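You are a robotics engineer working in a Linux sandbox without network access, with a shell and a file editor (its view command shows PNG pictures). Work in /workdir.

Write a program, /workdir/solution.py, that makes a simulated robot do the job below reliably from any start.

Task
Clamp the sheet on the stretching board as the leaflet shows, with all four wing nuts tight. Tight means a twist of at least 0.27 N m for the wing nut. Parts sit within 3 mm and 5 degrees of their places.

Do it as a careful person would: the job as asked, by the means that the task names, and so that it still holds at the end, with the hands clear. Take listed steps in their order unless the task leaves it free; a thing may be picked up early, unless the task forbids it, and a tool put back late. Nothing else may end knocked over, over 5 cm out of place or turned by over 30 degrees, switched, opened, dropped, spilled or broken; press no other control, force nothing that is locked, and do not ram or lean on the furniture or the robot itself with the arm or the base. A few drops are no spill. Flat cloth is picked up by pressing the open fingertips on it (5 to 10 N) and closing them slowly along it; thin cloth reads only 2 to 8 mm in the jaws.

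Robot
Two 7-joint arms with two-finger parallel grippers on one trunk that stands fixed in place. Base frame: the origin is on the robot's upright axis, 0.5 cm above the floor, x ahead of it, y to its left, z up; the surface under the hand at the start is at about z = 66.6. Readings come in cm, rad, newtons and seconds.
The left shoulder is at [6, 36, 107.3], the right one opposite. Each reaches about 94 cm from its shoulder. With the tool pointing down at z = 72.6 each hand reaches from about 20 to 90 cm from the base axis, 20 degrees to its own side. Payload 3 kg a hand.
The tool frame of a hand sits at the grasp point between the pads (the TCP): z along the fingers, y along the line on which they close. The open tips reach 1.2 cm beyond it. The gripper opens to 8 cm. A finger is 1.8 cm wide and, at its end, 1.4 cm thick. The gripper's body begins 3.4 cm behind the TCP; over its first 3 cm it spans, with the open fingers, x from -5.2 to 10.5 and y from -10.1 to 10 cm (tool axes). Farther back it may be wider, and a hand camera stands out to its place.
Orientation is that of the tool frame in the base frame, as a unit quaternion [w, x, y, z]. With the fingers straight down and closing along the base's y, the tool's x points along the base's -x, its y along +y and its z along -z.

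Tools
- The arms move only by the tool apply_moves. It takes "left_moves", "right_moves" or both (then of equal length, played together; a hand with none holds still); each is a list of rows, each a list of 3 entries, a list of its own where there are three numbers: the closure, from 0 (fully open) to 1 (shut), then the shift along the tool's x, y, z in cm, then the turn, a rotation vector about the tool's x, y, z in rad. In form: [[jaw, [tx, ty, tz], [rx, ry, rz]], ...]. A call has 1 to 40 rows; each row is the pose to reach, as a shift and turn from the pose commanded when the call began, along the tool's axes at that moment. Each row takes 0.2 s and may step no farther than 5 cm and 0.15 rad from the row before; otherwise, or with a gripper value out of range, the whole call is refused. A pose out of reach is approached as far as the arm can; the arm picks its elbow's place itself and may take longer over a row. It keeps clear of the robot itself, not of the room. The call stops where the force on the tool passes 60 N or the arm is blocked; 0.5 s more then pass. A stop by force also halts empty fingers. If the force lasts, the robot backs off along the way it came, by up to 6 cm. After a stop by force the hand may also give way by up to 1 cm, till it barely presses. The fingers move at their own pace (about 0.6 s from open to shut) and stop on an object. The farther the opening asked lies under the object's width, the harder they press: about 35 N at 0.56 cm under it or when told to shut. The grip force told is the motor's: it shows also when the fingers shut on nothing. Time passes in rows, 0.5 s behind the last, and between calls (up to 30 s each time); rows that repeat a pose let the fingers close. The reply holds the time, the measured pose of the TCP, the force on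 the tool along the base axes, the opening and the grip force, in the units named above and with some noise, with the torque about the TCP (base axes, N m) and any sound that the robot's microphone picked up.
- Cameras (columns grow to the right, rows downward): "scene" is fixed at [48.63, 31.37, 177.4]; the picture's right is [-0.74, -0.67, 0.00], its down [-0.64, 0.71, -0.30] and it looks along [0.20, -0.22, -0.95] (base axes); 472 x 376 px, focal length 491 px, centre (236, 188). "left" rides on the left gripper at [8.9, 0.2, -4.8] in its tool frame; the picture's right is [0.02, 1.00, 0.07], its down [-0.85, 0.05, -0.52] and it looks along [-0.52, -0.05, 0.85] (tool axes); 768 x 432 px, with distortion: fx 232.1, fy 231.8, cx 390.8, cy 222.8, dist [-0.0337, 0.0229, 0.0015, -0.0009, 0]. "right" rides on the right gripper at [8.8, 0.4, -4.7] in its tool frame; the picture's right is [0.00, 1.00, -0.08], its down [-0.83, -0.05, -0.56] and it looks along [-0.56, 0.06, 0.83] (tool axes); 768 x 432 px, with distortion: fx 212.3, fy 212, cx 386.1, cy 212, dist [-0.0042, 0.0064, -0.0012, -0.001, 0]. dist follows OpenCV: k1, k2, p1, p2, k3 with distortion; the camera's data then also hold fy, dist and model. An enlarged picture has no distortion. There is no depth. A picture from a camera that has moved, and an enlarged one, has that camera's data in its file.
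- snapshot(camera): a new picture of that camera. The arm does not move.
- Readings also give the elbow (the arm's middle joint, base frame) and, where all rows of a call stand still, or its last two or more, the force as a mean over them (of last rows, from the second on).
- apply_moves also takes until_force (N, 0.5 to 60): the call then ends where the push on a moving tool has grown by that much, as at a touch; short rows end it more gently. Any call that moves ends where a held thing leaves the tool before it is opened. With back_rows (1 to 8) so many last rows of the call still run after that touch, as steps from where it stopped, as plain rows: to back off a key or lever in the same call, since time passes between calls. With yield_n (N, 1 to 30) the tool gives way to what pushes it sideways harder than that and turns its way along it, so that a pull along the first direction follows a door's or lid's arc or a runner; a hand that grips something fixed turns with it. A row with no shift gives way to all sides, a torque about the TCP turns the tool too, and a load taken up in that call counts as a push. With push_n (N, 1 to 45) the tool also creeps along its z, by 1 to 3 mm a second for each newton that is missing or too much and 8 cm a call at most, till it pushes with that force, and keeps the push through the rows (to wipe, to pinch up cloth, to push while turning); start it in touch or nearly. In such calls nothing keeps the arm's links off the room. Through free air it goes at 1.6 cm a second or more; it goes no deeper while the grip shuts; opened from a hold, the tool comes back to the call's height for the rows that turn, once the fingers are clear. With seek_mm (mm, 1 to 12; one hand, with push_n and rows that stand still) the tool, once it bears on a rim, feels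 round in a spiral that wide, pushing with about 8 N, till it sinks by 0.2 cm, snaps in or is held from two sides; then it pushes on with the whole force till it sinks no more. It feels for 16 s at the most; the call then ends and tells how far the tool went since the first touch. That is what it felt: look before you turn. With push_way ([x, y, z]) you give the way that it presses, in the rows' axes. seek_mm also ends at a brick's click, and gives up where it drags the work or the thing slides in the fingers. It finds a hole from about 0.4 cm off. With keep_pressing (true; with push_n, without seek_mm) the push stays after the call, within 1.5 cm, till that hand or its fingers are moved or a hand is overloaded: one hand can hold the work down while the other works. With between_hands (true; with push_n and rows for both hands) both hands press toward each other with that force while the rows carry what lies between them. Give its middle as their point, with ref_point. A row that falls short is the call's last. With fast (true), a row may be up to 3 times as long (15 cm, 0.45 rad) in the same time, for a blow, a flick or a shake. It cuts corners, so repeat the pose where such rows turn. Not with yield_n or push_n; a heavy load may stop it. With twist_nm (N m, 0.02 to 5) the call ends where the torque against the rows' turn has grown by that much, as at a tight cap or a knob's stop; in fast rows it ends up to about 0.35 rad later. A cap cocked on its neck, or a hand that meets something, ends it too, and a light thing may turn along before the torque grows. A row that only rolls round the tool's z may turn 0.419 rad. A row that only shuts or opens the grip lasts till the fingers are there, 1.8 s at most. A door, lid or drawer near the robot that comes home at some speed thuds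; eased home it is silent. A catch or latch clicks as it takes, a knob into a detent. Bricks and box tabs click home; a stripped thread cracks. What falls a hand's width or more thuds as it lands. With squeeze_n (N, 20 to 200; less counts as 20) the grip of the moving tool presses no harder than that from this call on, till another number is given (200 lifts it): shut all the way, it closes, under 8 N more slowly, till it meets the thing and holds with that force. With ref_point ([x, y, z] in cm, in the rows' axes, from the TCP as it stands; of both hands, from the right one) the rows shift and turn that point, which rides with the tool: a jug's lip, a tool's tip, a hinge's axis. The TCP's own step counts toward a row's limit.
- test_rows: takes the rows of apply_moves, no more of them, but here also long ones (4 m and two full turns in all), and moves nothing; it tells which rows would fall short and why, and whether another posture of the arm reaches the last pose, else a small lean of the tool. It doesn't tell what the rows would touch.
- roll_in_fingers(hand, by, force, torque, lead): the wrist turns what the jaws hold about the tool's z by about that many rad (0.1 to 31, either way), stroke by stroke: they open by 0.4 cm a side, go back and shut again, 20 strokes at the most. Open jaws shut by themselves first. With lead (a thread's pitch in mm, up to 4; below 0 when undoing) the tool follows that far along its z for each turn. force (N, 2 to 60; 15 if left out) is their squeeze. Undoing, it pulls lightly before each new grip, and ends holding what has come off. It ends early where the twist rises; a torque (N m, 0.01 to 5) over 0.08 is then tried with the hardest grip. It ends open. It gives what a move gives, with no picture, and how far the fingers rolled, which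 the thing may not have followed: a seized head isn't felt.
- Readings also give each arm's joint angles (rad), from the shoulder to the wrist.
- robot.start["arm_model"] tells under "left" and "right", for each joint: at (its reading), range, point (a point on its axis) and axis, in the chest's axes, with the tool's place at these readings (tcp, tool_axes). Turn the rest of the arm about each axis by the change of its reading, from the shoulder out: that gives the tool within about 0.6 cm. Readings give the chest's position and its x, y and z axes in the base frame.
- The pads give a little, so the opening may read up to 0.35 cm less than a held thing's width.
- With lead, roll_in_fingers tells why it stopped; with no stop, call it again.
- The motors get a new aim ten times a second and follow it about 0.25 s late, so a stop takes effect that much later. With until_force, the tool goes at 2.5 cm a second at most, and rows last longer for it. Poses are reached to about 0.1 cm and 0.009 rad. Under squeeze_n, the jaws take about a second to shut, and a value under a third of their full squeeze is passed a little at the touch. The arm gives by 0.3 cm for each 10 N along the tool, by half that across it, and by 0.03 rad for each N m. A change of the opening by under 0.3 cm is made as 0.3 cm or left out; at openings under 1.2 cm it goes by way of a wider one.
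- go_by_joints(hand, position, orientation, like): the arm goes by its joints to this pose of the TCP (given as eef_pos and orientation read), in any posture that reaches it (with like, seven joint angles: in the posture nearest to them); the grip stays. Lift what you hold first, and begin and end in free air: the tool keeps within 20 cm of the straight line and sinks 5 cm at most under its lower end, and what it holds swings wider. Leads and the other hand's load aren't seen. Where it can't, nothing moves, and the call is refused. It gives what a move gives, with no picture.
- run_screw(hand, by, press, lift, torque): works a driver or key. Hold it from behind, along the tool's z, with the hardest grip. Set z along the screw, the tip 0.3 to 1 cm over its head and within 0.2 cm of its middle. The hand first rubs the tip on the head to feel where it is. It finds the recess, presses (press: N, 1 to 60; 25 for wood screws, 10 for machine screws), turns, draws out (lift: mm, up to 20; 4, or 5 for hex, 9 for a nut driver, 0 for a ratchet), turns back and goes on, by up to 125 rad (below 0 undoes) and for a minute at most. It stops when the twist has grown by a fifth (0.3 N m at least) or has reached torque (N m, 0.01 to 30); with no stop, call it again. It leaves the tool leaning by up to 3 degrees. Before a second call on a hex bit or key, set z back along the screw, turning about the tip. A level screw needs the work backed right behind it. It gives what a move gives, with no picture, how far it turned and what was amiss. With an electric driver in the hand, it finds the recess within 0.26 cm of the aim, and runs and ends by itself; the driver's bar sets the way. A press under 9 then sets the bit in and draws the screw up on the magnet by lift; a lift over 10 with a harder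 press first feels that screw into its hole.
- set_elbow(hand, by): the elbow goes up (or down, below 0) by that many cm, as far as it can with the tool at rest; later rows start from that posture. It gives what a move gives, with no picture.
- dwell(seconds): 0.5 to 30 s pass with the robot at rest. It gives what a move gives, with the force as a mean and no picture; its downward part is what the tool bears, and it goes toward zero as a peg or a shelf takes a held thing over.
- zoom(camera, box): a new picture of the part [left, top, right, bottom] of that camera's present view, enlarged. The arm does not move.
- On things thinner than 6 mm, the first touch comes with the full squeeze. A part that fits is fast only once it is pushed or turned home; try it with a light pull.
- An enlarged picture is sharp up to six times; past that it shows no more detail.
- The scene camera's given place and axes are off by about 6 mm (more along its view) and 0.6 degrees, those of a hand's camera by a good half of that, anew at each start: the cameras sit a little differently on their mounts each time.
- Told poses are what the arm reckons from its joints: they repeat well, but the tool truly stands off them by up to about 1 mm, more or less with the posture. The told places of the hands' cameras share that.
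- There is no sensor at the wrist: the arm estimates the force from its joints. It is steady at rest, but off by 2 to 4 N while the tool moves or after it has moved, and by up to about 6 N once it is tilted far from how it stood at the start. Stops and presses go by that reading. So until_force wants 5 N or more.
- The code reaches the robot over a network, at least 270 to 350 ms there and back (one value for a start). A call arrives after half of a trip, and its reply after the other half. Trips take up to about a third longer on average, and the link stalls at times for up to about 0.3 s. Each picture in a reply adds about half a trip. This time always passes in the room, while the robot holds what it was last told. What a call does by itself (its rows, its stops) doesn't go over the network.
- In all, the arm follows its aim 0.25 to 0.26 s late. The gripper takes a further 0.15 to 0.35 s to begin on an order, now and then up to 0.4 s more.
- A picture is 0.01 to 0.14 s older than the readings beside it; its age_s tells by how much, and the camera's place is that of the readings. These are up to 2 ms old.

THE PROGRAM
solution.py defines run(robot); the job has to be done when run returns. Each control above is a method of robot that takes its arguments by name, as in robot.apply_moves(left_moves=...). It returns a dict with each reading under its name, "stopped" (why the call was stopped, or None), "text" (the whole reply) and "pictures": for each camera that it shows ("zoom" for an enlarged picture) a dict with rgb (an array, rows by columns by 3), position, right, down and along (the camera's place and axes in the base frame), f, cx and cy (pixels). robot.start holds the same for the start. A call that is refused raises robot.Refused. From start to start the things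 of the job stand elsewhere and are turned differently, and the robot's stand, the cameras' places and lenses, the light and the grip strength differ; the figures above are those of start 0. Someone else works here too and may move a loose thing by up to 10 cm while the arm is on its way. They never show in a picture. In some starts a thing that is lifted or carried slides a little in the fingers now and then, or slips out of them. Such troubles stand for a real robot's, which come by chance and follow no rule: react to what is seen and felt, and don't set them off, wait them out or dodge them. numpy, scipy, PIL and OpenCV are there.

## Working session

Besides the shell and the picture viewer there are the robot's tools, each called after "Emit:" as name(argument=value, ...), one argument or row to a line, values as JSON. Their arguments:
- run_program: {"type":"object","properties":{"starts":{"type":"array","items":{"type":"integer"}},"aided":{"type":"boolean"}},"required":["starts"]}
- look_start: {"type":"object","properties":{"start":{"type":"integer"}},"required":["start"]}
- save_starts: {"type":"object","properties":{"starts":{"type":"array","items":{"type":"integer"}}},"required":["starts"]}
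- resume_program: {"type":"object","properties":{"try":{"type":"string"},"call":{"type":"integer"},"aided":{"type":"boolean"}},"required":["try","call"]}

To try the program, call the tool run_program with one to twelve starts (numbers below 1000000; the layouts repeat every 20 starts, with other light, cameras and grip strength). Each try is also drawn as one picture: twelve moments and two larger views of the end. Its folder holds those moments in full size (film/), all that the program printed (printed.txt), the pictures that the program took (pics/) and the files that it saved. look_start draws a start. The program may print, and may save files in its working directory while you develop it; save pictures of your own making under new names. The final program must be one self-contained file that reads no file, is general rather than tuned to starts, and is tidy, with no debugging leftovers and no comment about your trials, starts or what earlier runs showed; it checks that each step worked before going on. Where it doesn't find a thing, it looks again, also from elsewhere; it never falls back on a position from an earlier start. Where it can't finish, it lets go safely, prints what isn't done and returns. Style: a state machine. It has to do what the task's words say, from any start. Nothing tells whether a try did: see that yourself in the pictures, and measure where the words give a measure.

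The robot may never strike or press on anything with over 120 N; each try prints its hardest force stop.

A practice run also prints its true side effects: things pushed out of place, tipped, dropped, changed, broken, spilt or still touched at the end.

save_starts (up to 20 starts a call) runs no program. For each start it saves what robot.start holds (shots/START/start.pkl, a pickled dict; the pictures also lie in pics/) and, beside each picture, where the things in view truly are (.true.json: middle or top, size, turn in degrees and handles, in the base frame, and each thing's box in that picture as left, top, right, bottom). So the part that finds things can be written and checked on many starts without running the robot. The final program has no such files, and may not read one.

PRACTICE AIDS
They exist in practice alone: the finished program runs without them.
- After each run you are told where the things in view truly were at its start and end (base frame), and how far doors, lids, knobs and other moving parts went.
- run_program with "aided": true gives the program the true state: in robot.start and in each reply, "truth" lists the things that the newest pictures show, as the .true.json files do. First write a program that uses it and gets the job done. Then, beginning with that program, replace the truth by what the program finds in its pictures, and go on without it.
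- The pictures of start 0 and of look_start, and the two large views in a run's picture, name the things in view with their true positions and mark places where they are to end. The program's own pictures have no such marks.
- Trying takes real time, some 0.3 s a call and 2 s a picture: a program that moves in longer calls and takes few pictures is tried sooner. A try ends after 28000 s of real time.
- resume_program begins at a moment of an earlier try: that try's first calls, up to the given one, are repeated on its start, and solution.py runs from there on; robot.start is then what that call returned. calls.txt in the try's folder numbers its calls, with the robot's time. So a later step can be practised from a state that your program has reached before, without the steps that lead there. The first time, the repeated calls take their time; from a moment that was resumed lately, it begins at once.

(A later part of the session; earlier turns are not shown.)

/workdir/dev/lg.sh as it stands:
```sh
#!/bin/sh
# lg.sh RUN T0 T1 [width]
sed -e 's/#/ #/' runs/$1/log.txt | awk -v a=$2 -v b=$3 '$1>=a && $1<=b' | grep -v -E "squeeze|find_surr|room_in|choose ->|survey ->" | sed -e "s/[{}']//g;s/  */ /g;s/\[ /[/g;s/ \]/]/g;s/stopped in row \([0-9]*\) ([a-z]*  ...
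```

```bash
cd /workdir && cat src/g_plan.py; sed -n 278,303p src/h_job.py
```

```text
# ------------------------------------------------------------------ choosing grips

Grasp = namedtuple("Grasp", "hand place axes opening cost")
PITCHES = (-0.38, 0.8)  # how far the hand can pitch either way with its fingertips on a surface
POOR_GRIP = 3.0  # a nut whose best grip costs more is first slid to a better place
SAFE_LEAN = 0.63  # a nut that is let go leaning less than this settles on its base


def end_for_end(bar):
    return Part(bar.kind, bar.place, bar.axes @ turn(UP * np.pi))


def tool_for(held, place, axes):
    """The tool's pose that puts the held part at this pose."""
    tool = axes @ held.axes.T
    return place - tool @ held.place, tool


def is_upright(nut):
    return nut.axes[2, 2] > 0.97


def standing_pitch(held):
    """The tool's pitch at which a nut held across its wings has them upward."""
    return float(np.arctan2(held.axes[0, 2], -held.axes[2, 2]))


def lean_left(held):
    """How far that nut still leans when the hand has pitched as far as it can."""
    return abs(standing_pitch(held) - np.clip(standing_pitch(held), *PITCHES))


def resting_pitches(held):
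    """The tool's pitches at which the held nut may be put down, each with its cost."""
    if abs(held.axes[1, 0]) < 0.85:
        return [(0.0, 0.0)]
    wish = standing_pitch(held)
    stands = [(3 * abs(pitch - wish), pitch) for pitch in np.clip(wish, *PITCHES) * np.array([1, 0.9, 0.8])
              if abs(pitch - wish) < SAFE_LEAN]
    return stands + [(3.0, np.clip(wish - np.sign(wish) * np.pi / 2, *PITCHES)), (5.0, 0.0)]


def grip_over(points, aim, axes, level):
    """The TCP that has the aim between the pads, the jaws centred on the points and the tips not under the level."""
    across = (points - aim) @ axes[:, 1]
    depth = max(0.45, TIP + (0.9 * abs(axes[2, 0]) + level - aim[2]) / -axes[2, 2])
    return aim + axes[:, 1] * (across.max() + across.min()) / 2 - axes[:, 2] * depth, np.ptp(across)


def pressing_on(spot, axes):
    """The TCP at which the shut fingertips, flat or with their lower edge, rest on the spot."""
    return spot - axes @ [-0.9 * np.sign(round(axes[2, 0], 2)), 0, TIP]


def forearm_balls(hand, place, axes):
    wrist = place - WRIST * axes[:, 2]
    return balls(np.linspace(wrist, 0.6 * shoulder(hand) + 0.4 * wrist + 20 * UP, 10), 7.0)


class Planner:
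    """Chooses how parts are taken and put down; grips like those that failed before cost more."""

    def __init__(self, mover):
        self.mover, self.site = mover, mover.site
        self.failed = []
        self.trays_drawn = set()

    def failures_near(self, point, within=2.5):
        return [grasp for grasp in self.failed if norm(flat(grasp.place - point)) < within]

    def give_up_on(self, part):
        self.failed.append(Grasp(None, part.place, np.eye(3), 0.0, 0.0))

    def _rank(self, grasps, part, level):
        """The reachable grasps whose fingers and body are clear, the best first."""
        ranked = []
        for opening in {grasp.opening for grasp in grasps}:
            group = [g for g in grasps if g.opening == opening and can_reach(g.hand, g.place, g.axes, 0.0)]
            if not group:
                continue
            gaps = self.mover.clearance([g[1:3] for g in group], opening, closing=True, without=part, above=level + 0.1)
            for grasp, gap in zip(group, gaps):
                repeats = sum(norm(old.axes - grasp.axes) < 0.3 for old in self.failures_near(grasp.place))
                stretch = max(1.5 - reach_left(*grasp[:3]), 0.0)
                if gap > 0.08:
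                    ranked.append(grasp._replace(cost=grasp.cost + max(0.5 - gap, 0.0) + 0.7 * repeats + 0.5 * stretch))
        return sorted(ranked, key=lambda grasp: grasp.cost)

    def _first_reached(self, options, alone=True):
        """The first of the (hand, place, axes, ...) options that the robot says it gets to."""
        for option in options[:4] + options[4::len(options) // 12 + 1]:
            if alone:
                self.mover.park(OTHER[option[0]])
            if self.mover.rig.would_follow(option[0], self.mover.way(*option[:3])):
                return option
        return None

    def _first_clear(self, options, opening, gap, alone=True, **which):
        """The pose of the cheapest (hand, place, axes, cost) option that keeps the gap and can be reached."""
        gaps = self.mover.clearance([option[1:3] for option in options], opening, **which) if options else []
        best = self._first_reached(sorted((o for o, found in zip(options, gaps) if found > gap), key=lambda o: o[3]), alone)
        return best and best[1:3]

    def bar_grasp(self, bar, hand, from_ends, pitches=(0.0,)):
        """A grip across the bar, one of `from_ends` cm from the end that is under the camera."""
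        kit, grasps = self.site.kit, []
        lying = bar if bar.axes[2, 2] < 0.998 else Part(bar.kind, bar.place, turn(UP * bearing(bar.axes[:, 0])))
        over_rim = kit.tray[2] - kit.tray_floor + 0.2
        for way, from_end, pitch, tips, slack in itertools.product(
                (lying, end_for_end(lying)), from_ends, pitches, (0.25, over_rim), (1.2, 0.6)):
            axes = way.axes @ tool_axes(0.0, pitch)
            height = tips + TIP * np.cos(pitch) + 0.9 * abs(np.sin(pitch))
            place = way.place + way.axes @ [from_end - kit.size[bar.kind][0] / 2, 0, height]
            askew = abs(wrap(bearing(way.axes[:, 0]) - bearing(place - shoulder(hand))))
            cost = 0.1 * abs(from_end - from_ends[0]) + abs(pitch) + tips + 0.2 * askew - 0.3 * slack
            grasps.append(Grasp(hand, place, axes, kit.bar_width + slack, cost))
        return self._first_reached(self._rank(grasps, bar, bar.place[2] + 0.15))

    def seating(self, seat, hand):
        """The seat's studs, first the one to be under the camera, and where the bar may be held for that."""
        kit, options = self.site.kit, []
        for studs in (seat[1:], seat[:0:-1]):
            near, far = (self.site.stud(i) for i in studs)
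            along, axes = unit(far - near), tool_axes(bearing(far - near))
            poses = {d: (near + along * (d - kit.bar_width / 2) - UP * 0.8, axes) for d in (8.0, 6.5, 5.0)}
            clear = self.mover.clearance(list(poses.values()), above=near[2] + 3) > 0.3
            from_ends = [d for (d, pose), free in zip(poses.items(), clear) if free and can_reach(hand, *pose)]
            if from_ends:
                options.append((abs(wrap(bearing(along) - bearing(near - shoulder(hand)) + 0.3 * SIDE[hand])), studs, from_ends))
        return min(options)[1:] if options else None

    def _nut_grips(self, nut, level):
        """(place, axes, opening, cost) of grips across the wing tips, and of pinches of the hub from any side."""
        kit = self.site.kit
        points, upright = np.vstack(kit.shape(nut)), is_upright(nut)
        wings = bearing(nut.axes[:, 0])
        for side, pitch, skew in itertools.product((1, -1), (-0.36, -0.27, -0.18, 0.0, 0.3, 0.6, 0.75), (0.0, 0.15, -0.15)):
            axes = tool_axes(wings + side * np.pi / 2 + skew, pitch)
            aim = nut.place + nut.axes[:, 2] * kit.high * 1.22 + axes[:, 0] * np.clip(1.7 * pitch, -0.48, 0.35)
            place, width = grip_over(points, aim, axes, level)
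            local = (points - place) @ axes
            depth = max(local[way * local[:, 1] > width / 2 - 0.1, 2].min() for way in (1, -1))
            lean = lean_left(relative(nut, place, axes))
            cost = (lean if lean < SAFE_LEAN else 1.35) + 2 * abs(skew) + (2.0 if upright else 0.9) * abs(pitch)
            if depth < TIP - 0.1 and abs(nut.axes[2, 0]) < 0.38:
                yield place, axes, width, cost + 2 * max(depth - 0.95, 0.0)
        hub = nut.place + nut.axes[:, 2] * kit.high * 0.5
        for skew, pitch, aside in itertools.product(np.arange(16) * np.pi / 8, (0.0, -0.3, 0.3, 0.6, 0.78), (0.0, 0.6, -0.6)):
            axes = tool_axes(wings + skew, pitch)
            place, width = grip_over(points, hub + axes[:, 0] * aside, axes, level)
            may_wedge = abs(axes[:, 1] @ nut.axes[:, 2]) > 0.8 and aside == 0  # a finger between the wings
            beyond = max((hub - place) @ axes[:, 2] - TIP + 0.1, 0.0)  # a hub at the very tips squirts out
            if beyond < 0.35:
                cost = 0.6 * abs(np.sin(2 * skew)) + abs(pitch) + 0.5 * abs(aside) + 1.5 * may_wedge + 2.5 * beyond
                yield place, axes, width, 2.3 + cost

    def nut_grasp(self, nut, wanted_hand):
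        """A grip from which the nut can be stood up or put on; failing that, one that gets it onto the sheet."""
        floor, lowest = self.site.level(self.site.kit.middle(nut)), np.vstack(self.site.kit.shape(nut))[:, 2].min()
        level, grasps = floor if abs(lowest - floor) < 0.35 else lowest, []
        nearer = nearer_hand(nut.place)
        wanted_hand = wanted_hand if is_upright(nut) else nearer
        for (place, axes, width, cost), slack, hand in itertools.product(self._nut_grips(nut, level), (1.3, 0.6), HANDS):
            cost += 0.1 * abs(wrap(bearing(-axes[:, 0]) - bearing(place - shoulder(hand)))) - 0.2 * slack
            if hand == nearer or abs(place[1] - self.site.middle[1]) < 15 + 10 * (hand == wanted_hand):
                grasps.append(Grasp(hand, place, axes, round(width + slack, 1), cost + 0.6 * (hand != wanted_hand)))
        return self._first_reached(self._rank(grasps, nut, level + 0.15))

    def _press_on(self, hand, spot, gap, **which):
        """The tool's pose with the shut fingertips on the spot; None if there is none."""
        options = [(hand, pressing_on(spot, axes), axes, pitch + 0.1 * abs(wrap(yaw - bearing(spot - shoulder(hand)))))
                   for yaw in np.arange(24) * np.pi / 12 for pitch in (0.0, 0.3, 0.55, 0.8) for axes in [tool_axes(yaw, pitch)]]
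        return self._first_clear([o for o in options if can_reach(*o[:3], 0.3)], 0.0, gap, **which)

    def nut_drag(self, nut):
        """Where to press on a nut that no grip suits, and the shift that brings it nearer and into the open."""
        kit, hand = self.site.kit, nearer_hand(nut.place)
        hub = nut.place + nut.axes[:, 2] * 0.5 * kit.high
        blocks = self.site.blocks(without=nut, above=hub[2] - 0.3)

        def worth(shift):
            gaps = clearance(blocks, balls([STILL], 0.0), [(kit.middle(nut) + s * shift, np.eye(3)) for s in (0.3, 0.6, 1)])
            return min(gaps.min(), 1.5) + 0.5 * min(gaps[-1], 3.5) + 0.2 * min(reach_left(hand, hub + shift), 3.0)
        shift = max((4.5 * heading(a) for a in np.arange(24) * np.pi / 12), key=worth)
        spot, which = hub + 0.55 * kit.wide * UP - 0.08 * shift, {"above": hub[2], "without": nut}
        pose = self._press_on(hand, spot, 0.2, **which) or self._press_on(hand, spot, -0.25, **which)
        return pose and (hand, *pose, shift)

    def tray_drag(self, nut):
        """The same for the tray in which a nut lies out of reach: it is pressed inside its near rim, and drawn only once."""
        hand = nearer_hand(nut.place)
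        inward = unit(flat(shoulder(hand) - nut.place))
        for tray, nearer in itertools.product(self.site.floors()[1:], np.arange(16.0, 0.0, -0.5)):
            spot = tray.middle + tray.half[2] * UP + nearer * inward
            if hand not in self.trays_drawn and lies_over(tray, self.site.kit.middle(nut)) and lies_over(tray, spot):
                pose = self._press_on(hand, spot, 0.2, above=spot[2] + 0.2)
                if pose:
                    self.trays_drawn.add(hand)
                    return (hand, *pose, 3.8 * inward)
        return None

    def put_down(self, hand, held, next_hand):
        """The tool's pose that rests the held part on the board: a nut standing if it can be, else with its axis level."""
        site, options = self.site, []
        spots, level = box([0, -3, 3, -6, 6], [0, -2.7, 2.7], [0]) * site.kit.wide, site.sheet[2]
        if held.kind == "nut":
            turns = [(cost, tool_axes(yaw, pitch)) for cost, pitch in resting_pitches(held) for yaw in np.arange(24) * np.pi / 12]
        else:
            turns = [(0.0, tool_for(held, STILL, turn(UP * (site.sheet[3] + half)))[1]) for half in (0, np.pi)]
            spots, level = spots[:3], level + site.kit.bar_height * (held.kind == "long")
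        for (cost, axes), spot in itertools.product(turns, spots):
            part = absolute(held, STILL, axes)
            middle = site.middle + turn(UP * site.sheet[3]) @ spot
            place = at_height(middle - site.kit.middle(part), level - np.vstack(site.kit.shape(part))[:, 2].min())
            outward = bearing(place - shoulder(hand))
            if part.axes[2, 2] < 0.5:
                cost += 0.4 * abs(wrap(bearing(-part.axes[:, 2]) - outward - 0.4 * SIDE[hand]))
            cost += 0.1 * abs(wrap(bearing(-axes[:, 0]) - outward)) + 0.05 * norm(spot)
            cost += 0.5 * max(3.5 - reach_left(next_hand, middle + UP), 0.0)
            cost += sum(max(7.0 - norm(flat(other.place - middle)), 0.0) for other in site.loose)
            if can_reach(hand, place, axes):
                options.append((hand, place, axes, cost))
        best = self._first_clear(options, site.kit.span + 1.5, 0.1, above=level + 0.3)
        if best is None:
            raise Trouble("there is no room on the board to put a part down")
        return best

    def _holds(self, hand, busy):
        """(hand, place, axes, cost) of presses on a bar, the cheaper the clearer of the other arm's work at `busy`."""
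        site = self.site
        other = np.vstack([balls(busy + box([0], [0], [4, 8, 12, 16]), 12.0), forearm_balls(OTHER[hand], busy, FINGERS_DOWN)])
        for seat, share, swing, pitch in itertools.product(
                SEATS, (0.22, 0.36, 0.5, 0.64, 0.78), (0, 0.4, -0.4, 0.8, -0.8), (0.0, -0.15, -0.3)):
            a, b = (site.stud(i) for i in seat[1:])
            spot = at_height(a + share * (b - a), site.bar_top)
            axes = tool_axes(bearing(busy - spot) + swing, pitch)
            place = pressing_on(spot, axes)
            if norm(flat(busy - spot)) > 16 and can_reach(hand, place, axes):
                own = np.vstack([balls(place + BODY_BALLS[:, :3] @ axes.T, BODY_BALLS[:, 3]), forearm_balls(hand, place, axes)])
                gap = (np.linalg.norm(own[:, None, :3] - other[:, :3], axis=2) - own[:, 3:] - other[:, 3]).min()
                yield hand, place, axes, max(9.0 - gap, 0.0) - 2 * pitch - 0.1 * norm(busy - spot)

    def hold_spot(self, hand, busy):
        best = self._first_clear(list(self._holds(hand, busy)), 0.0, 0.6, alone=False, above=self.site.bar_top + 0.3)
        if best is None:
            raise Trouble("the other hand finds no place to hold the board")
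        return best

    def hand_for(self, stud):
        """The hand that turns that stud's nut: it has to reach it, and leave the other one room to hold the board."""
        top = self.site.stud(stud)
        able = [hand for hand in HANDS if can_reach(hand, top, tool_axes(bearing(top - shoulder(hand))), 0.5)]
        return min(able, key=lambda hand: min((hold[3] for hold in self._holds(OTHER[hand], top)), default=20.0),
                   default=nearer_hand(top))

    def stroke_start(self, hand, place):
        """The yaw from which the hand has most room for half a turn clockwise at this place."""
        easiest = bearing(place - shoulder(hand)) - 0.3 * SIDE[hand] + np.pi / 2

        def cost(yaw):
            poses = [(place, tool_axes(yaw - a)) for a in np.linspace(-0.2, np.pi + 0.2, 16)]
            cramped = max(1.5 - self.mover.clearance(poses, above=place[2] + 3).min(), 0.0)
            return 5 * (min(lean_and_yaw(hand, *pose)[2] for pose in poses) < 0) + cramped + 0.2 * abs(yaw - easiest)
        return min(easiest + np.arange(-1.2, 1.21, 0.15), key=cost)
        """Bring a bar that can't be seated in one go to the middle of the board."""
        self.take(200)
        return self.put_down

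    def part_bars(self):
        """Push the bar away from its neighbour with the edge of the shut fingertips, to make room for a finger."""
        rig, kit, bar = self.rig, self.site.kit, self.part
        hand = self.hand = nearer_hand(bar.place)
        others = [part for part in self.site.loose if part.kind != "nut" and part is not bar]
        other = min(others, key=lambda part: norm(part.place - bar.place), default=None)
        if other is None or abs((bar.place - other.place) @ other.axes[:, 1]) > kit.bar_width + 3:
            self.planner.give_up_on(bar)
            raise Trouble(f"there is no way to take hold of a {bar.kind} bar")
        away = unit(flat(bar.axes[:, 1])) * np.sign((bar.place - other.place) @ bar.axes[:, 1])
        gap = abs((bar.place - other.place) @ other.axes[:, 1]) - kit.bar_width
        axes = tool_axes(bearing(away), 0.6)
        if not can_reach(hand, bar.place, axes):
            axes = tool_axes(bearing(-away), 0.6)
        edge = bar.place - away * (kit.bar_width + gap) / 2 + UP * kit.bar_height
        place = pressing_on(edge, axes)
        self.mover.travel(hand, place + 1.5 * UP, axes, opening=0.0)
        rig.touch_down(hand, place[2] - 0.6)
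        rig.move(hand, rig.pose(hand)[0] + away * (3.0 - gap), step=0.3, until_force=15)
        rig.rise(hand, 4.0)
        return self.survey
```

```bash
cd /workdir && sh dev/lg.sh 029_start146 1173 1500 190 | grep -v -E "straighten|touch |loose|bar_on_studs -> None|survey" | head -60
```

```text
1173.0 #557 l uf 7 [72.34, 2.03, 77.29] yaw -1.85 F [-0.1, -0.1, 1.5] Mz 0.13 w 3.7 
1176.3 #559 relay_bar -> put_down 
1176.3 #560 put_down -> ([67.01 3.47 77.71], yaw -1.84 pitch 0.01) 
1182.8 #563 l uf 6.0 [66.96, 3.51, 77.54] yaw -1.84 F [-1.2, 0.8, 2.8] Mz 0.2 w 2.43 
1207.5 #575 set_elbow None [0.274, -0.236, -0.447, 2.491, -0.129, 0.867, -0.082] [6.79, 39.5, 139.82]
1226.0 #586 fit_board -> ([69.7 2.89 1.3], 0.80) TRUE [69.5, 2.9, 75.2] y-106.0 t0
1226.0 #586 fit_board -> ([69.71 2.92 1.3], 0.83) TRUE [69.5, 2.9, 75.2] y-106.0 t0
1228.8 #588 bar_grasp -> None 
1235.5 #590 bar_grasp -> grasp left [66.95 3.52 77.04] yaw -1.84 pitch 0.00 open 3.7 cost 0.16 
1238.5 #592 set_elbow None [0.321, -0.23, -0.494, 2.494, -0.15, 0.86, -0.058] [7.12, 39.8, 139.68]
1240.7 #594 set_elbow None [0.321, -0.23, -0.494, 2.494, -0.15, 0.86, -0.058] [7.12, 39.8, 139.68]
1242.9 #596 set_elbow None [0.321, -0.23, -0.494, 2.494, -0.15, 0.859, -0.058] [7.12, 39.8, 139.68]
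1245.2 #598 set_elbow None [0.321, -0.23, -0.494, 2.494, -0.15, 0.86, -0.058] [7.12, 39.8, 139.68]
1252.2 #600 fit in take shift [-0.03 -0.03 -0.09] turn [-0. 0. 0.] sup [1.] TRUE [67.0, 3.6, 76.3] y-106.0 t0
1257.7 #602 l uf 7 [67.0, 3.52, 77.02] yaw -1.84 F [0.4, 1.6, 1.4] Mz 0.11 w 3.7 
1260.9 #604 relay_bar -> put_down 
1260.9 #605 put_down -> ([72.47 2.09 77.74], yaw -1.84 pitch 0.00) 
1267.6 #608 l uf 6.0 [72.59, 2.05, 77.59] yaw -1.84 F [0.2, 0.6, -0.5] Mz 0.16 w 2.43 
1293.2 #620 set_elbow None [0.475, -0.188, -0.574, 2.421, -0.136, 0.915, -0.012] [8.89, 39.6, 139.59]
1295.6 #622 set_elbow None [0.476, -0.262, -0.649, 2.487, -0.204, 0.876, -0.023] [6.69, 41.3, 139.49]
1298.6 #624 set_elbow None [0.471, -0.272, -0.644, 2.496, -0.216, 0.871, -0.012] [6.32, 41.41, 139.51]
1300.8 #626 set_elbow None [0.476, -0.264, -0.648, 2.487, -0.204, 0.88, -0.021] [6.59, 41.3, 139.5]
1320.1 #637 fit_board -> ([69.69 2.89 1.3], 0.88) TRUE [69.5, 2.9, 75.2] y-106.0 t0
1320.1 #637 fit_board -> ([69.69 2.89 1.3], 0.88) TRUE [69.5, 2.9, 75.2] y-106.0 t0
1322.9 #639 bar_grasp -> None 
1329.8 #641 bar_grasp -> grasp left [72.67 2.19 77.03] yaw -1.84 pitch 0.00 open 3.7 cost 0.16 
1332.9 #643 set_elbow None [0.475, -0.255, -0.648, 2.494, -0.199, 0.864, -0.033] [6.88, 41.08, 139.47]
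1335.2 #645 set_elbow None [0.475, -0.255, -0.648, 2.494, -0.199, 0.864, -0.033] [6.88, 41.08, 139.47]
1337.4 #647 set_elbow None [0.475, -0.255, -0.648, 2.494, -0.199, 0.864, -0.033] [6.88, 41.08, 139.47]
1339.5 #649 set_elbow None [0.475, -0.255, -0.648, 2.494, -0.199, 0.864, -0.033] [6.88, 41.08, 139.47]
1346.4 #651 fit in take shift [0.01 -0.08 -0.06] turn [0.01 0. 0.] sup [1.] TRUE [72.7, 2.2, 76.3] y-106.0 t0
1352.0 #653 l uf 7 [72.72, 2.19, 77.04] yaw -1.84 F [1.0, 0.1, 0.1] Mz 0.2 w 3.7 
1355.2 #655 relay_bar -> put_down 
1355.2 #656 put_down -> ([67.08 3.61 77.79], yaw -1.84 pitch 0.01) 
1361.4 #659 l uf 6.0 [67.06, 3.58, 77.78] yaw -1.84 F [0.2, 0.6, 0.3] Mz 0.18 w 2.43 
1386.1 #671 set_elbow None [0.744, -0.218, -0.845, 2.412, -0.206, 0.913, 0.037] [9.11, 41.5, 139.29]
1389.1 #673 set_elbow None [0.735, -0.234, -0.84, 2.419, -0.218, 0.92, 0.042] [8.69, 41.91, 139.31]
1391.2 #675 set_elbow None [0.737, -0.222, -0.836, 2.412, -0.216, 0.923, 0.052] [8.99, 41.6, 139.3]
1393.6 #677 set_elbow None [0.737, -0.225, -0.838, 2.416, -0.215, 0.92, 0.044] [8.89, 41.71, 139.3]
1396.5 #679 set_elbow None [0.454, -0.253, -0.628, 2.496, -0.197, 0.86, -0.033] [6.79, 41.0, 139.61]
1414.5 #689 fit_board -> ([69.68 2.9 1.3], 0.87) TRUE [69.5, 2.9, 75.2] y-106.0 t0
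1414.5 #689 fit_board -> ([69.68 2.9 1.3], 0.87) TRUE [69.5, 2.9, 75.2] y-106.0 t0
1424.0 #693 bar_grasp -> grasp left [66.96 3.44 77.04] yaw -1.84 pitch 0.00 open 3.7 cost 0.16 
1427.0 #695 set_elbow None [0.454, -0.253, -0.625, 2.496, -0.195, 0.86, -0.033] [6.79, 41.0, 139.61]
1429.2 #697 set_elbow None [0.454, -0.253, -0.625, 2.496, -0.195, 0.86, -0.033] [6.79, 41.0, 139.61]
1431.4 #699 set_elbow None [0.454, -0.253, -0.625, 2.496, -0.195, 0.86, -0.033] [6.79, 41.0, 139.61]
1433.9 #701 set_elbow None [0.454, -0.253, -0.625, 2.496, -0.195, 0.86, -0.033] [6.79, 41.0, 139.61]
1440.8 #703 fit in take shift [0.02 -0.03 -0.1] turn [-0. 0.01 0.] sup [1.] TRUE [67.0, 3.6, 76.3] y-106.0 t0
1446.4 #705 l uf 7 [67.07, 3.43, 77.02] yaw -1.84 F [-0.2, -0.4, 1.8] Mz 0.16 w 3.7 
1449.6 #707 relay_bar -> put_down 
1449.6 #708 put_down -> ([72.55 2.11 77.79], yaw -1.84 pitch 0.00) 
1456.1 #711 l uf 6.0 [72.65, 2.11, 77.87] yaw -1.84 F [-1.5, 1.7, 3.9] Mz 0.21 w 2.43 
1480.9 #723 set_elbow None [0.642, -0.208, -0.747, 2.416, -0.183, 0.918, 0.017] [8.92, 40.8, 139.51]
1483.0 #725 set_elbow None [0.642, -0.204, -0.749, 2.412, -0.18, 0.918, 0.014] [8.99, 40.79, 139.5]
1485.4 #727 set_elbow None [0.642, -0.204, -0.749, 2.412, -0.18, 0.918, 0.014] [8.99, 40.79, 139.5]
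1487.7 #729 set_elbow None [0.642, -0.206, -0.749, 2.416, -0.182, 0.916, 0.016] [8.89, 40.8, 139.5]
```

```bash
cd /workdir && sh dev/lg.sh 029_start146 1490 2700 190 | grep -v -E "straighten|touch |bar_on_studs -> None|survey|set_elbow|fit_board" | tail -42; grep find_surr runs/029_start146/log.txt | sed -e 's/.*leaflet/leaflet/' | cut -c1-60
```

```text
1965.3 #979 relay_bar -> put_down 
1965.3 #980 put_down -> ([72.46 2.19 77.77], yaw -1.84 pitch 0.00) 
1971.9 #983 l uf 6.0 [72.5, 2.16, 77.69] yaw -1.84 F [0.2, 0.3, 0.2] Mz 0.04 w 2.45 
2025.5 #1014 loose [(long, [72.6, 2.2, 75.6]), (nut, [75.9, 20.6, 73.0]), (nut, [61.1, -35.4, 73.0]), (nut, [58.7, 42.4, 73.6]), (nut, [52.2, -34.4, 73.0]), (nut, [73.6, 6.6, 74.9]), (nut, [
2025.5 #1014 bar_grasp -> None 
2032.4 #1016 bar_grasp -> grasp left [72.55 2.22 77.04] yaw -1.85 pitch 0.00 open 3.7 cost 0.17 
2049.2 #1026 fit in take shift [0.04 -0.08 -0.07] turn [0.01 0. 0.] sup [1.] TRUE [72.5, 2.2, 76.3] y-106.0 t0
2054.7 #1028 l uf 7 [72.62, 2.23, 76.98] yaw -1.85 F [2.9, -0.4, 0.5] Mz 0.18 w 3.7 
2058.0 #1030 relay_bar -> put_down 
2058.0 #1031 put_down -> ([67.08 3.59 77.73], yaw -1.84 pitch 0.01) 
2064.4 #1034 l uf 6.0 [67.14, 3.53, 77.64] yaw -1.84 F [-0.9, 1.0, 1.6] Mz 0.04 w 2.45 
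2116.6 #1065 loose [(long, [67.1, 3.5, 75.6]), (nut, [43.1, 2.1, 73.0]), (nut, [61.1, -35.5, 73.0]), (nut, [76.0, 20.6, 73.0]), (nut, [59.0, 42.3, 73.6]), (nut, [52.3, -34.2, 73.0]), (nut, [
2123.2 #1067 bar_grasp -> grasp left [67.13 3.46 77.03] yaw -1.83 pitch 0.00 open 3.7 cost 0.16 
2139.7 #1077 fit in take shift [0.03 -0.05 -0.09] turn [-0. 0.01 0.] sup [1.] TRUE [67.2, 3.6, 76.3] y-105.0 t0
2145.1 #1079 l uf 7 [67.16, 3.46, 77.03] yaw -1.83 F [1.9, 0.2, -0.3] Mz 0.19 w 3.7 
2148.2 #1081 relay_bar -> put_down 
2148.2 #1082 put_down -> ([72.49 2.13 77.81], yaw -1.84 pitch 0.00) 
2154.8 #1085 l uf 6.0 [72.59, 2.07, 77.82] yaw -1.84 F [0.8, 0.3, 0.4] Mz 0.11 w 2.43 
2209.9 #1117 loose [(long, [72.9, 2.2, 75.0]), (nut, [61.3, -35.4, 73.0]), (nut, [75.9, 20.4, 73.0]), (nut, [52.2, -34.2, 73.0]), (nut, [59.0, 42.3, 73.6]), (nut, [70.7, -3.1, 74.9]), (nut, 
2209.9 #1118 bar_grasp -> grasp right [70.85 -5.81 76.41] yaw 1.32 pitch 0.00 open 3.7 cost 0.37 
2230.3 #1128 measure_stud -> [74.47 -10.93 77.32] off [-0.15 0.02 -0.] kz 1.057
2236.5 #1132 measure_stud -> [80.9 12.1 77.34] off [-0.06 -0.1 0.02] kz 1.057
2240.6 #1134 fit in take shift [0.04 0.24 -0.09] turn [0.01 0.01 0.01] sup [0.51] TRUE [72.6, 2.2, 76.3] y-106.0 t0
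2246.1 #1136 r uf 7 [70.85, -5.77, 76.41] yaw 1.32 F [1.9, -2.0, 0.2] Mz -0.2 w 3.76 
2249.2 #1138 fetch_bar -> seat_bar 
2251.2 #1140 see_held_bar -> long[73.5 5.22 79.09] x[0.27 0.96 -0.01] z[0. 0.01 1.] TRUE [73.4, 4.4, 80.5] y-105.0 t2 HELD long[-9. 0.1 1.55] x[-1. -0. -0.02] z[0.02 0.01 -1.]
2260.6 #1145 r uf 8 [75.44, -8.1, 77.85] yaw 1.30 F [-0.4, -1.2, 1.5] Mz -0.16 w 2.55 
2260.6 #1146 see_held_bar -> long[77.78 0.58 76.12] x[0.27 0.96 0.01] z[-0. -0.01 1.] TRUE [77.7, -0.3, 77.5] y-106.0 t1 HELD long[-8.99 0.1 1.53] x[-1. -0. -0.03] z[0.03 0.01 -1.]
2265.0 #1148 r uf 8 [75.55, -8.07, 77.49] yaw 1.31 F [3.5, -0.4, 2.5] Mz -0.33 w 2.55 STOP10
2268.4 #1150 r uf 8 [75.69, -8.2, 77.43] yaw 1.31 F [1.7, -0.2, 0.7] Mz -0.12 w 2.55 STOP7
2271.9 #1152 r uf 10 [75.66, -8.12, 77.47] yaw 1.29 F [2.4, -0.4, 0.8] Mz -0.25 w 2.55 STOP8
2276.0 #1154 r uf 16 [75.5, -8.07, 77.42] yaw 1.30 F [2.4, 0.7, -0.6] Mz -0.12 w 2.55 STOP9
2281.9 #1158 seat_bar -> check_bar 
2290.7 #1162 !! check_bar the bar isnt on its studs
2337.9 #1191 loose [(long, [81.9, -1.5, 73.4]), (nut, [75.8, 20.4, 73.0]), (nut, [52.1, -34.2, 73.0]), (nut, [58.8, 42.2, 73.6]), (nut, [61.0, -35.5, 73.0]), (nut, [83.0, 7.2, 73.0]), (nut, 
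2337.9 #1191 bar_grasp -> None 
2337.9 #1191 bar_grasp -> None 
2337.9 #1191 !! part_bars there is no way to take hold of a long bar
2389.3 #1220 loose [(long, [82.4, -1.6, 72.5]), (nut, [75.8, 20.4, 73.0]), (nut, [61.0, -35.5, 73.0]), (nut, [59.1, 42.6, 73.6]), (nut, [52.3, -34.4, 73.0]), (nut, [80.3, -20.2, 73.0]), (nut
2389.3 #1220 bar_grasp -> None 
2389.3 #1220 bar_grasp -> None 
2389.3 #1220 !! part_bars there is no way to take hold of a long bar
leaflet': 'B[92.94 -6.11 84.45]'}) 
leaflet': 'B[92.77 -5.75 84.92]', 'wall 1': 'B[ 86.3   65.21
leaflet': 'B[92.76 -6.24 84.92]', 'wall 1': 'B[ 98.78  62.22
leaflet': 'B[92.8  -6.34 84.9 ]', 'wall 1': 'B[ 82.58  65.8 
leaflet': 'B[92.72 -6.21 84.9 ]', 'wall 1': 'B[ 82.11  65.8 
leaflet': 'B[92.71 -6.22 84.9 ]', 'wall 1': 'B[ 94.76  63.26
leaflet': 'B[92.82 -5.74 84.88]', 'wall 1': 'B[ 87.21  64.76
leaflet': 'B[92.8  -6.24 84.88]', 'wall 1': 'B[ 88.83  64.73
leaflet': 'B[92.87 -5.71 84.88]', 'wall 1': 'B[ 81.89  66.25
leaflet': 'B[92.83 -5.72 84.88]', 'wall 1': 'B[ 86.36  65.24
leaflet': 'B[92.82 -6.23 84.88]', 'wall 1': 'B[ 84.35  65.74
leaflet': 'B[92.82 -5.77 84.88]', 'wall 1': 'B[ 86.35  65.2 
leaflet': 'B[92.85 -6.22 84.88]', 'wall 1': 'B[ 84.37  65.75
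leaflet': 'B[92.84 -6.22 84.88]', 'wall 1': 'B[ 92.86  63.75
leaflet': 'B[92.83 -5.71 84.88]', 'wall 1': 'B[ 84.22  65.29
leaflet': 'B[92.85 -6.22 84.88]', 'wall 1': 'B[ 81.88  66.25
leaflet': 'B[92.82 -5.74 84.88]', 'wall 1': 'B[ 83.85  65.73
leaflet': 'B[92.83 -5.74 84.88]', 'wall 1': 'B[ 96.86  62.73
leaflet': 'B[92.83 -6.2  84.88]', 'wall 1': 'B[ 81.86  66.26
leaflet': 'B[92.82 -5.74 84.88]', 'wall 1': 'B[ 82.21  65.77
leaflet': 'B[92.83 -6.2  84.88]', 'wall 1': 'B[ 96.86  62.76
leaflet': 'B[92.83 -6.24 84.88]', 'wall 1': 'B[ 83.86  65.73
leaflet': 'B[92.83 -5.71 84.88]', 'wall 1': 'B[ 82.71  65.79
leaflet': 'B[92.84 -6.75 84.88]', 'wall 1': 'B[ 92.87  63.72
leaflet': 'B[92.92 -6.35 84.88]', 'wall 1': 'B[ 82.68  65.78
leaflet': 'B[92.96 -6.37 84.88]', 'wall 1': 'B[ 81.87  66.23
```

```bash
cd /workdir && sed -n 1,215p src/e_find.py
```

```text
# ------------------------------------------------------------------ finding things


class Plan:
    """A square grid on a level, on which views are laid out as if seen from straight above."""

    def __init__(self, middle, half, per_cm):
        self.per_cm = per_cm
        self.points = middle + self.offsets(half)

    def offsets(self, half):
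        steps = np.arange(-int(half * self.per_cm), int(half * self.per_cm) + 1) / self.per_cm
        return np.stack(np.meshgrid(steps, steps, [0.0], indexing="ij"), axis=-1)[:, :, 0]

    def lay_out(self, view):
        return sample(view.smooth, view.project(self.points)), view.shows(self.points)

    def search(self, image, pattern, half, yaws, allowed=1.0):
        """The (x, y, yaw) at which the image is highest on the pattern's first area against its second."""
        best, best_score = None, -np.inf
        for yaw in yaws:
            local = self.offsets(half) @ turn(UP * yaw)
            high, low = pattern(local[..., 0], local[..., 1])
            score = cv2.filter2D(image.astype(np.float32), -1, high / high.sum() - low / low.sum()) * allowed
            if score.max() > best_score:
                best, best_score = at_height(self.points.reshape(-1, 3)[score.argmax()], yaw), float(score.max())
        return best, best_score


def rectangle(length, width, border=1.5):
    def pattern(u, v):
        outside = np.maximum(np.abs(u) - length / 2, np.abs(v) - width / 2)
        return outside < 0, (outside > 0.3) & (outside < border)
    return pattern


def foot_line(length, depth):
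    def pattern(u, v):
        inside = (u > 0) & (u < depth) & (np.abs(v) < length / 2)
        return inside, (u > -2) & (u < 1) & (np.abs(v) < length / 2 + 3) & ~inside
    return pattern


def last_line(u, v):
    return (np.abs(u) < 0.6) & (np.abs(v) < 20), (u > 3) & (u < 20) & (np.abs(v) < 20)


def brassiness(rgb):
    return np.log((rgb[..., 1] + 15.0) / (rgb[..., 2] + 15.0))


def table_colour(view, site):
    points = Plan(at_height(site.middle, site.table), 55, 0.7).points
    seen = view.shows(points) & (np.abs((points - site.middle) @ heading(site.ahead)) < 16)
    colours = sample(view.smooth, view.project(points))[seen] if seen.sum() > 50 else view.smooth.reshape(-1, 3)[::97]
    order = np.argsort(warmth(colours))
    return np.median(colours[order[int(0.55 * len(order)):int(0.85 * len(order))]], axis=0)


def find_surroundings(views, site):
    """The trays, and the leaflet and walls that the hands have to keep clear of."""
    kit, plan = site.kit, Plan(at_height(site.middle, site.table), 85, 2)
    board = site.floors()[0]
    sums = np.zeros((4,) + plan.points.shape[:2])
    for view in views:
        (colours, seen), table = plan.lay_out(view), table_colour(view, site)
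        cooler = warmth(table) - warmth(colours)
        edge = np.maximum(*[contrast(np.roll(colours, 1, axis), np.roll(colours, -1, axis)) for axis in (0, 1)])
        votes = [seen, (cooler > 0.28) & (colours[..., 0] < 0.8 * table[0]), cooler > 0.18, edge > 0.1]
        sums += np.array(votes) * seen * np.linalg.norm(plan.points - view.place, axis=2) ** -3.0
    local = (plan.points - site.middle) @ turn(UP * site.ahead)
    off_board = np.any(np.abs((plan.points - board.middle) @ board.axes) > board.half + 0.5, axis=2)
    tray_like, paper_like, edge_like = (sums[1:] + 0.4e-12) / (sums[0] + 1e-12) * off_board
    brush = cv2.getStructuringElement(cv2.MORPH_ELLIPSE, (15, 15))  # wide enough to cover the bars in a tray
    tray_like = cv2.morphologyEx(tray_like, cv2.MORPH_CLOSE, brush)
    trays, screens = [], {}
    for side in (1, -1):
        x, score = plan.search(tray_like, rectangle(*kit.tray[:2]), 23, site.ahead + np.arange(-0.8, 0.81, 0.04),
                               (np.abs(side * local[..., 1] - 30) < 16) & (np.abs(local[..., 0]) < 25))
        if score > 0.3:
            x, _ = fit_outline(views, lambda y: [corners(slab(y, kit.tray, site.table))], x, [1, 1, 0.05],
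                               (1.0, 0.5, 0.25), strength=to_warmer)
            trays.append(x)
            paper_like *= np.any(np.abs((plan.points - at_height(x, site.table)) @ turn(UP * x[2])) > kit.tray / 2 + 1, axis=2)
    x, score = plan.search(paper_like, foot_line(38 * kit.wide, 3), 28, site.ahead + np.arange(-0.9, 0.91, 0.04),
                           (np.abs(local[..., 0] - 23) < 14) & (np.abs(local[..., 1]) < 25))
    if score > 0.45:
        axes, half = turn(UP * x[2]) @ turn([0, 0.58, 0]), np.array([1.5, 20.5, 14.5]) * kit.wide
        screens["leaflet"] = Block(at_height(x, site.table) + axes @ (half * [1, 0, 1]), axes, half)
    for side in (1, -1):  # a wall shows as an end of the table with nothing to be seen beyond it
        x, score = plan.search(edge_like, last_line, 30, site.ahead + side * np.pi / 2 + np.arange(-0.6, 0.61, 0.03),
                               (np.abs(side * local[..., 1] - 62) < 14) & (np.abs(local[..., 0]) < 25))
        across = (plan.points - at_height(x, site.table)) @ turn(UP * x[2])
        beyond = edge_like[(across[..., 0] > 4) & (np.abs(across[..., 1]) < 45) & (sums[0] > 0)]
        if score > 0.8 and beyond.sum() < 0.07 * len(beyond):
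            screens[f"wall {side}"] = slab(x + 5 * heading(x[2]), [10, 200, 100], site.table)
    return trays, screens


def fit_board(view, site, guess, reaches, unsure=None):
    """The board's (x, y, yaw) from the part of the sheet that the seated bars leave in view, and its support.

    Each bar has some play on its studs. The side of the seat `unsure` is left out.
    """
    (length, width), axes = site.sheet[4:] / 2, turn(UP * site.sheet[3])
    margins = [box([s * length, s * (length + 2)], [-width - 2, width + 2], [0]) for s in (1, -1)]
    margins += [box([-length - 2, length + 2], [s * width, s * (width + 2)], [0]) for s in (1, -1)]
    bars = [relative(site.bar_in(seat), site.middle, axes) for seat in site.seated]
    left_out = STILL if unsure is None else (site.bar_in(unsure).place - site.middle) @ axes

    def frame(y):
        plays = 0.08 + 0.2 * np.tanh(y[3:])
        shifted = [bar._replace(place=bar.place + play * unit(bar.place)) for bar, play in zip(bars, plays)]
        pieces = margins + [piece for bar in shifted for piece in site.kit.shape(bar)]
        return placed(pieces, at_height(y, site.sheet[2]), turn(UP * y[2]))

    def on_rim(points):
        local = (points - at_height(x, site.sheet[2])) @ turn(UP * x[2])
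        sure = local @ left_out <= norm(left_out) * (norm(left_out) - site.kit.bar_width)
        return sure & np.all(np.abs(local[:, :2]) < [length + 0.1, width + 0.1], axis=1)

    x = np.append(guess, np.zeros(len(bars)))
    for reach in reaches:
        rim = leaving_paper(view, at_height(x, site.sheet[2]), reach)
        x, support = fit_outline([view], frame, x, [1, 1, 0.1] + [0.2] * len(bars), [reach],
                                 strength=lambda wood, paper: rim(paper, wood), wanted=on_rim, pale=True)
    return x[:3], support[0]


def search_board(view, site):
    """The board's rough (x, y, yaw) after it has been moved."""
    plan = Plan(site.middle, 32, 3)
    colours, seen = plan.lay_out(view)
    paper = colours[..., 2] / np.percentile(colours[seen][:, 2], 97) - warmth(colours)
    return plan.search(np.where(seen, paper, np.median(paper)), rectangle(*site.sheet[4:] - 0.8), 18,
                       site.sheet[3] + np.arange(-1.2, 1.21, 0.04), np.linalg.norm(plan.points - site.middle, axis=2) < 18)[0]


def room_in_front(views, site):
    """How far the board's middle is from the table's front edge, along the board's axis."""
    steps = np.arange(site.kit.board[0 if abs(wrap(site.sheet[3], np.pi)) < np.pi / 4 else 1] / 2 + 2, 45, 0.5)
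    points = at_height(site.middle, site.table) + (box(-steps, np.linspace(-9, 9, 19), [0]) @ turn(UP * site.ahead).T)
    bare = np.zeros(len(points))
    for view in views:
        bare += view.shows(points) & (contrast(sample(view.smooth, view.project(points)), table_colour(view, site)) < 0.3)
    beyond = np.mean(bare.reshape(len(steps), -1) > 0, axis=1) < 0.5
    return steps[np.argmax(beyond)] if beyond.any() else steps[-1]


def find_holes(view, site):
    """The small dark spots on wood that one view shows, on the level of a bar's top in its tray."""
    kit = site.kit
    plan = Plan(view.on_level(view.size / 2, site.table + kit.tray_floor + kit.bar_height), 36, 7)
    colours, seen = plan.lay_out(view)
    shade = np.log(colours[..., 0] + 10)
    around = (np.abs(np.linalg.norm(plan.offsets(1.0), axis=2) - 0.68 * kit.wide) < 0.08).astype(np.uint8)
    wood = seen & (warmth(colours) > warmth(table_colour(view, site)) - 0.35)
    depth = (cv2.erode(shade, around) - shade) * cv2.erode(wood.astype(np.uint8), around)
    peaks = (depth > 0.08) & (depth == cv2.dilate(depth, np.ones((7, 7))))
    return plan.points[peaks][np.argsort(-depth[peaks])[:24]]


def guess_bars(view, site):
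    """Bars that could lie between two holes: an even strip with an edge along each side."""
    kit, table, guesses = site.kit, table_colour(view, site), []
    for (a, b), (kind, spacing, hole_level) in itertools.product(
            itertools.combinations(find_holes(view, site), 2),
            (("long", 2 * kit.studs[0], kit.bar_height), ("short", 2 * kit.studs[1], kit.bar_height / 2))):
        shrink = spacing / norm(b - a)
        if not 0.88 < shrink < 1.07:
            continue
        bar = Part(kind, view.place + shrink * ((a + b) / 2 - view.place) - UP * hole_level, turn(UP * bearing(b - a)))
        spots = box(np.linspace(-0.38, 0.38, 16) * spacing, np.array([-0.7, -0.25, 0.25, 0.7]) * kit.bar_width, [kit.bar_height])
        colours = sample(view.smooth, view.project(bar.place + spots @ bar.axes.T)).reshape(16, 4, 3)
        even = np.mean(contrast(colours[:, 1:3], np.median(colours[:, 1], axis=0)) < 0.25)
        edged = np.mean(contrast(colours[:, [1, 2]], colours[:, [0, 3]]) > 0.1)
        wooden = np.mean(warmth(colours[:, 1:3]) > warmth(table) - 0.12)
        if min(even, wooden) > 0.7 and edged > 0.55:
            guesses.append((even + edged, bar))
    return guesses


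def fit_part(views, kit, part, spread, reaches, pivot=None, **search):
    """Refine a part's pose; spread and reaches say how far. Also gives each view's support."""
    pivot = kit.middle(part) if pivot is None else pivot

    def moved(x):
        change = turn(part.axes @ x[3:])
        return Part(part.kind, pivot + part.axes @ x[:3] + change @ (part.place - pivot), change @ part.axes)
    x, support = fit_outline(views, lambda y: kit.shape(moved(y)), np.zeros(6), spread, reaches, **search)
    return moved(x), support


def overlap_bars(a, b):
    """Whether two bars would take up the same room."""
    along, across, up = np.abs((a.place - b.place) @ b.axes)
    return along < 12 and across < 1.5 and up < 1.0 and abs(a.axes[:, 0] @ b.axes[:, 0]) > 0.9


def find_bars(views, site):
    """The bars that are not in their seats."""
    found = []
    for _, guess in sorted((g for view in views for g in guess_bars(view, site)), key=lambda g: -g[0])[:24]:
        near = sorted((v for v in views if v.shows(guess.place)), key=lambda v: norm(v.place - guess.place))[:3]
        if len(near) > 1 and site.on_table(guess.place) and all(norm(flat(guess.place - f[1].place)) > 2 for f in found):
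            bar, support = fit_part(near, site.kit, guess, [1, 1, 1, 0.03, 0.05, 0.05], (0.6, 0.4, 0.25, 0.15))
            if sorted(support)[-2] > 0.75 and -0.5 < bar.place[2] - site.level(bar.place) < 5:
                found.append((np.mean(support), bar))
    bars = [site.bar_in(seat) for seat in site.seated]
    for _, bar in sorted(found, key=lambda f: -f[0]):
        if sum(other.kind == bar.kind for other in bars) < 2 and not any(overlap_bars(bar, other) for other in bars):
            bars.append(bar)
    return bars[len(site.seated):]
```

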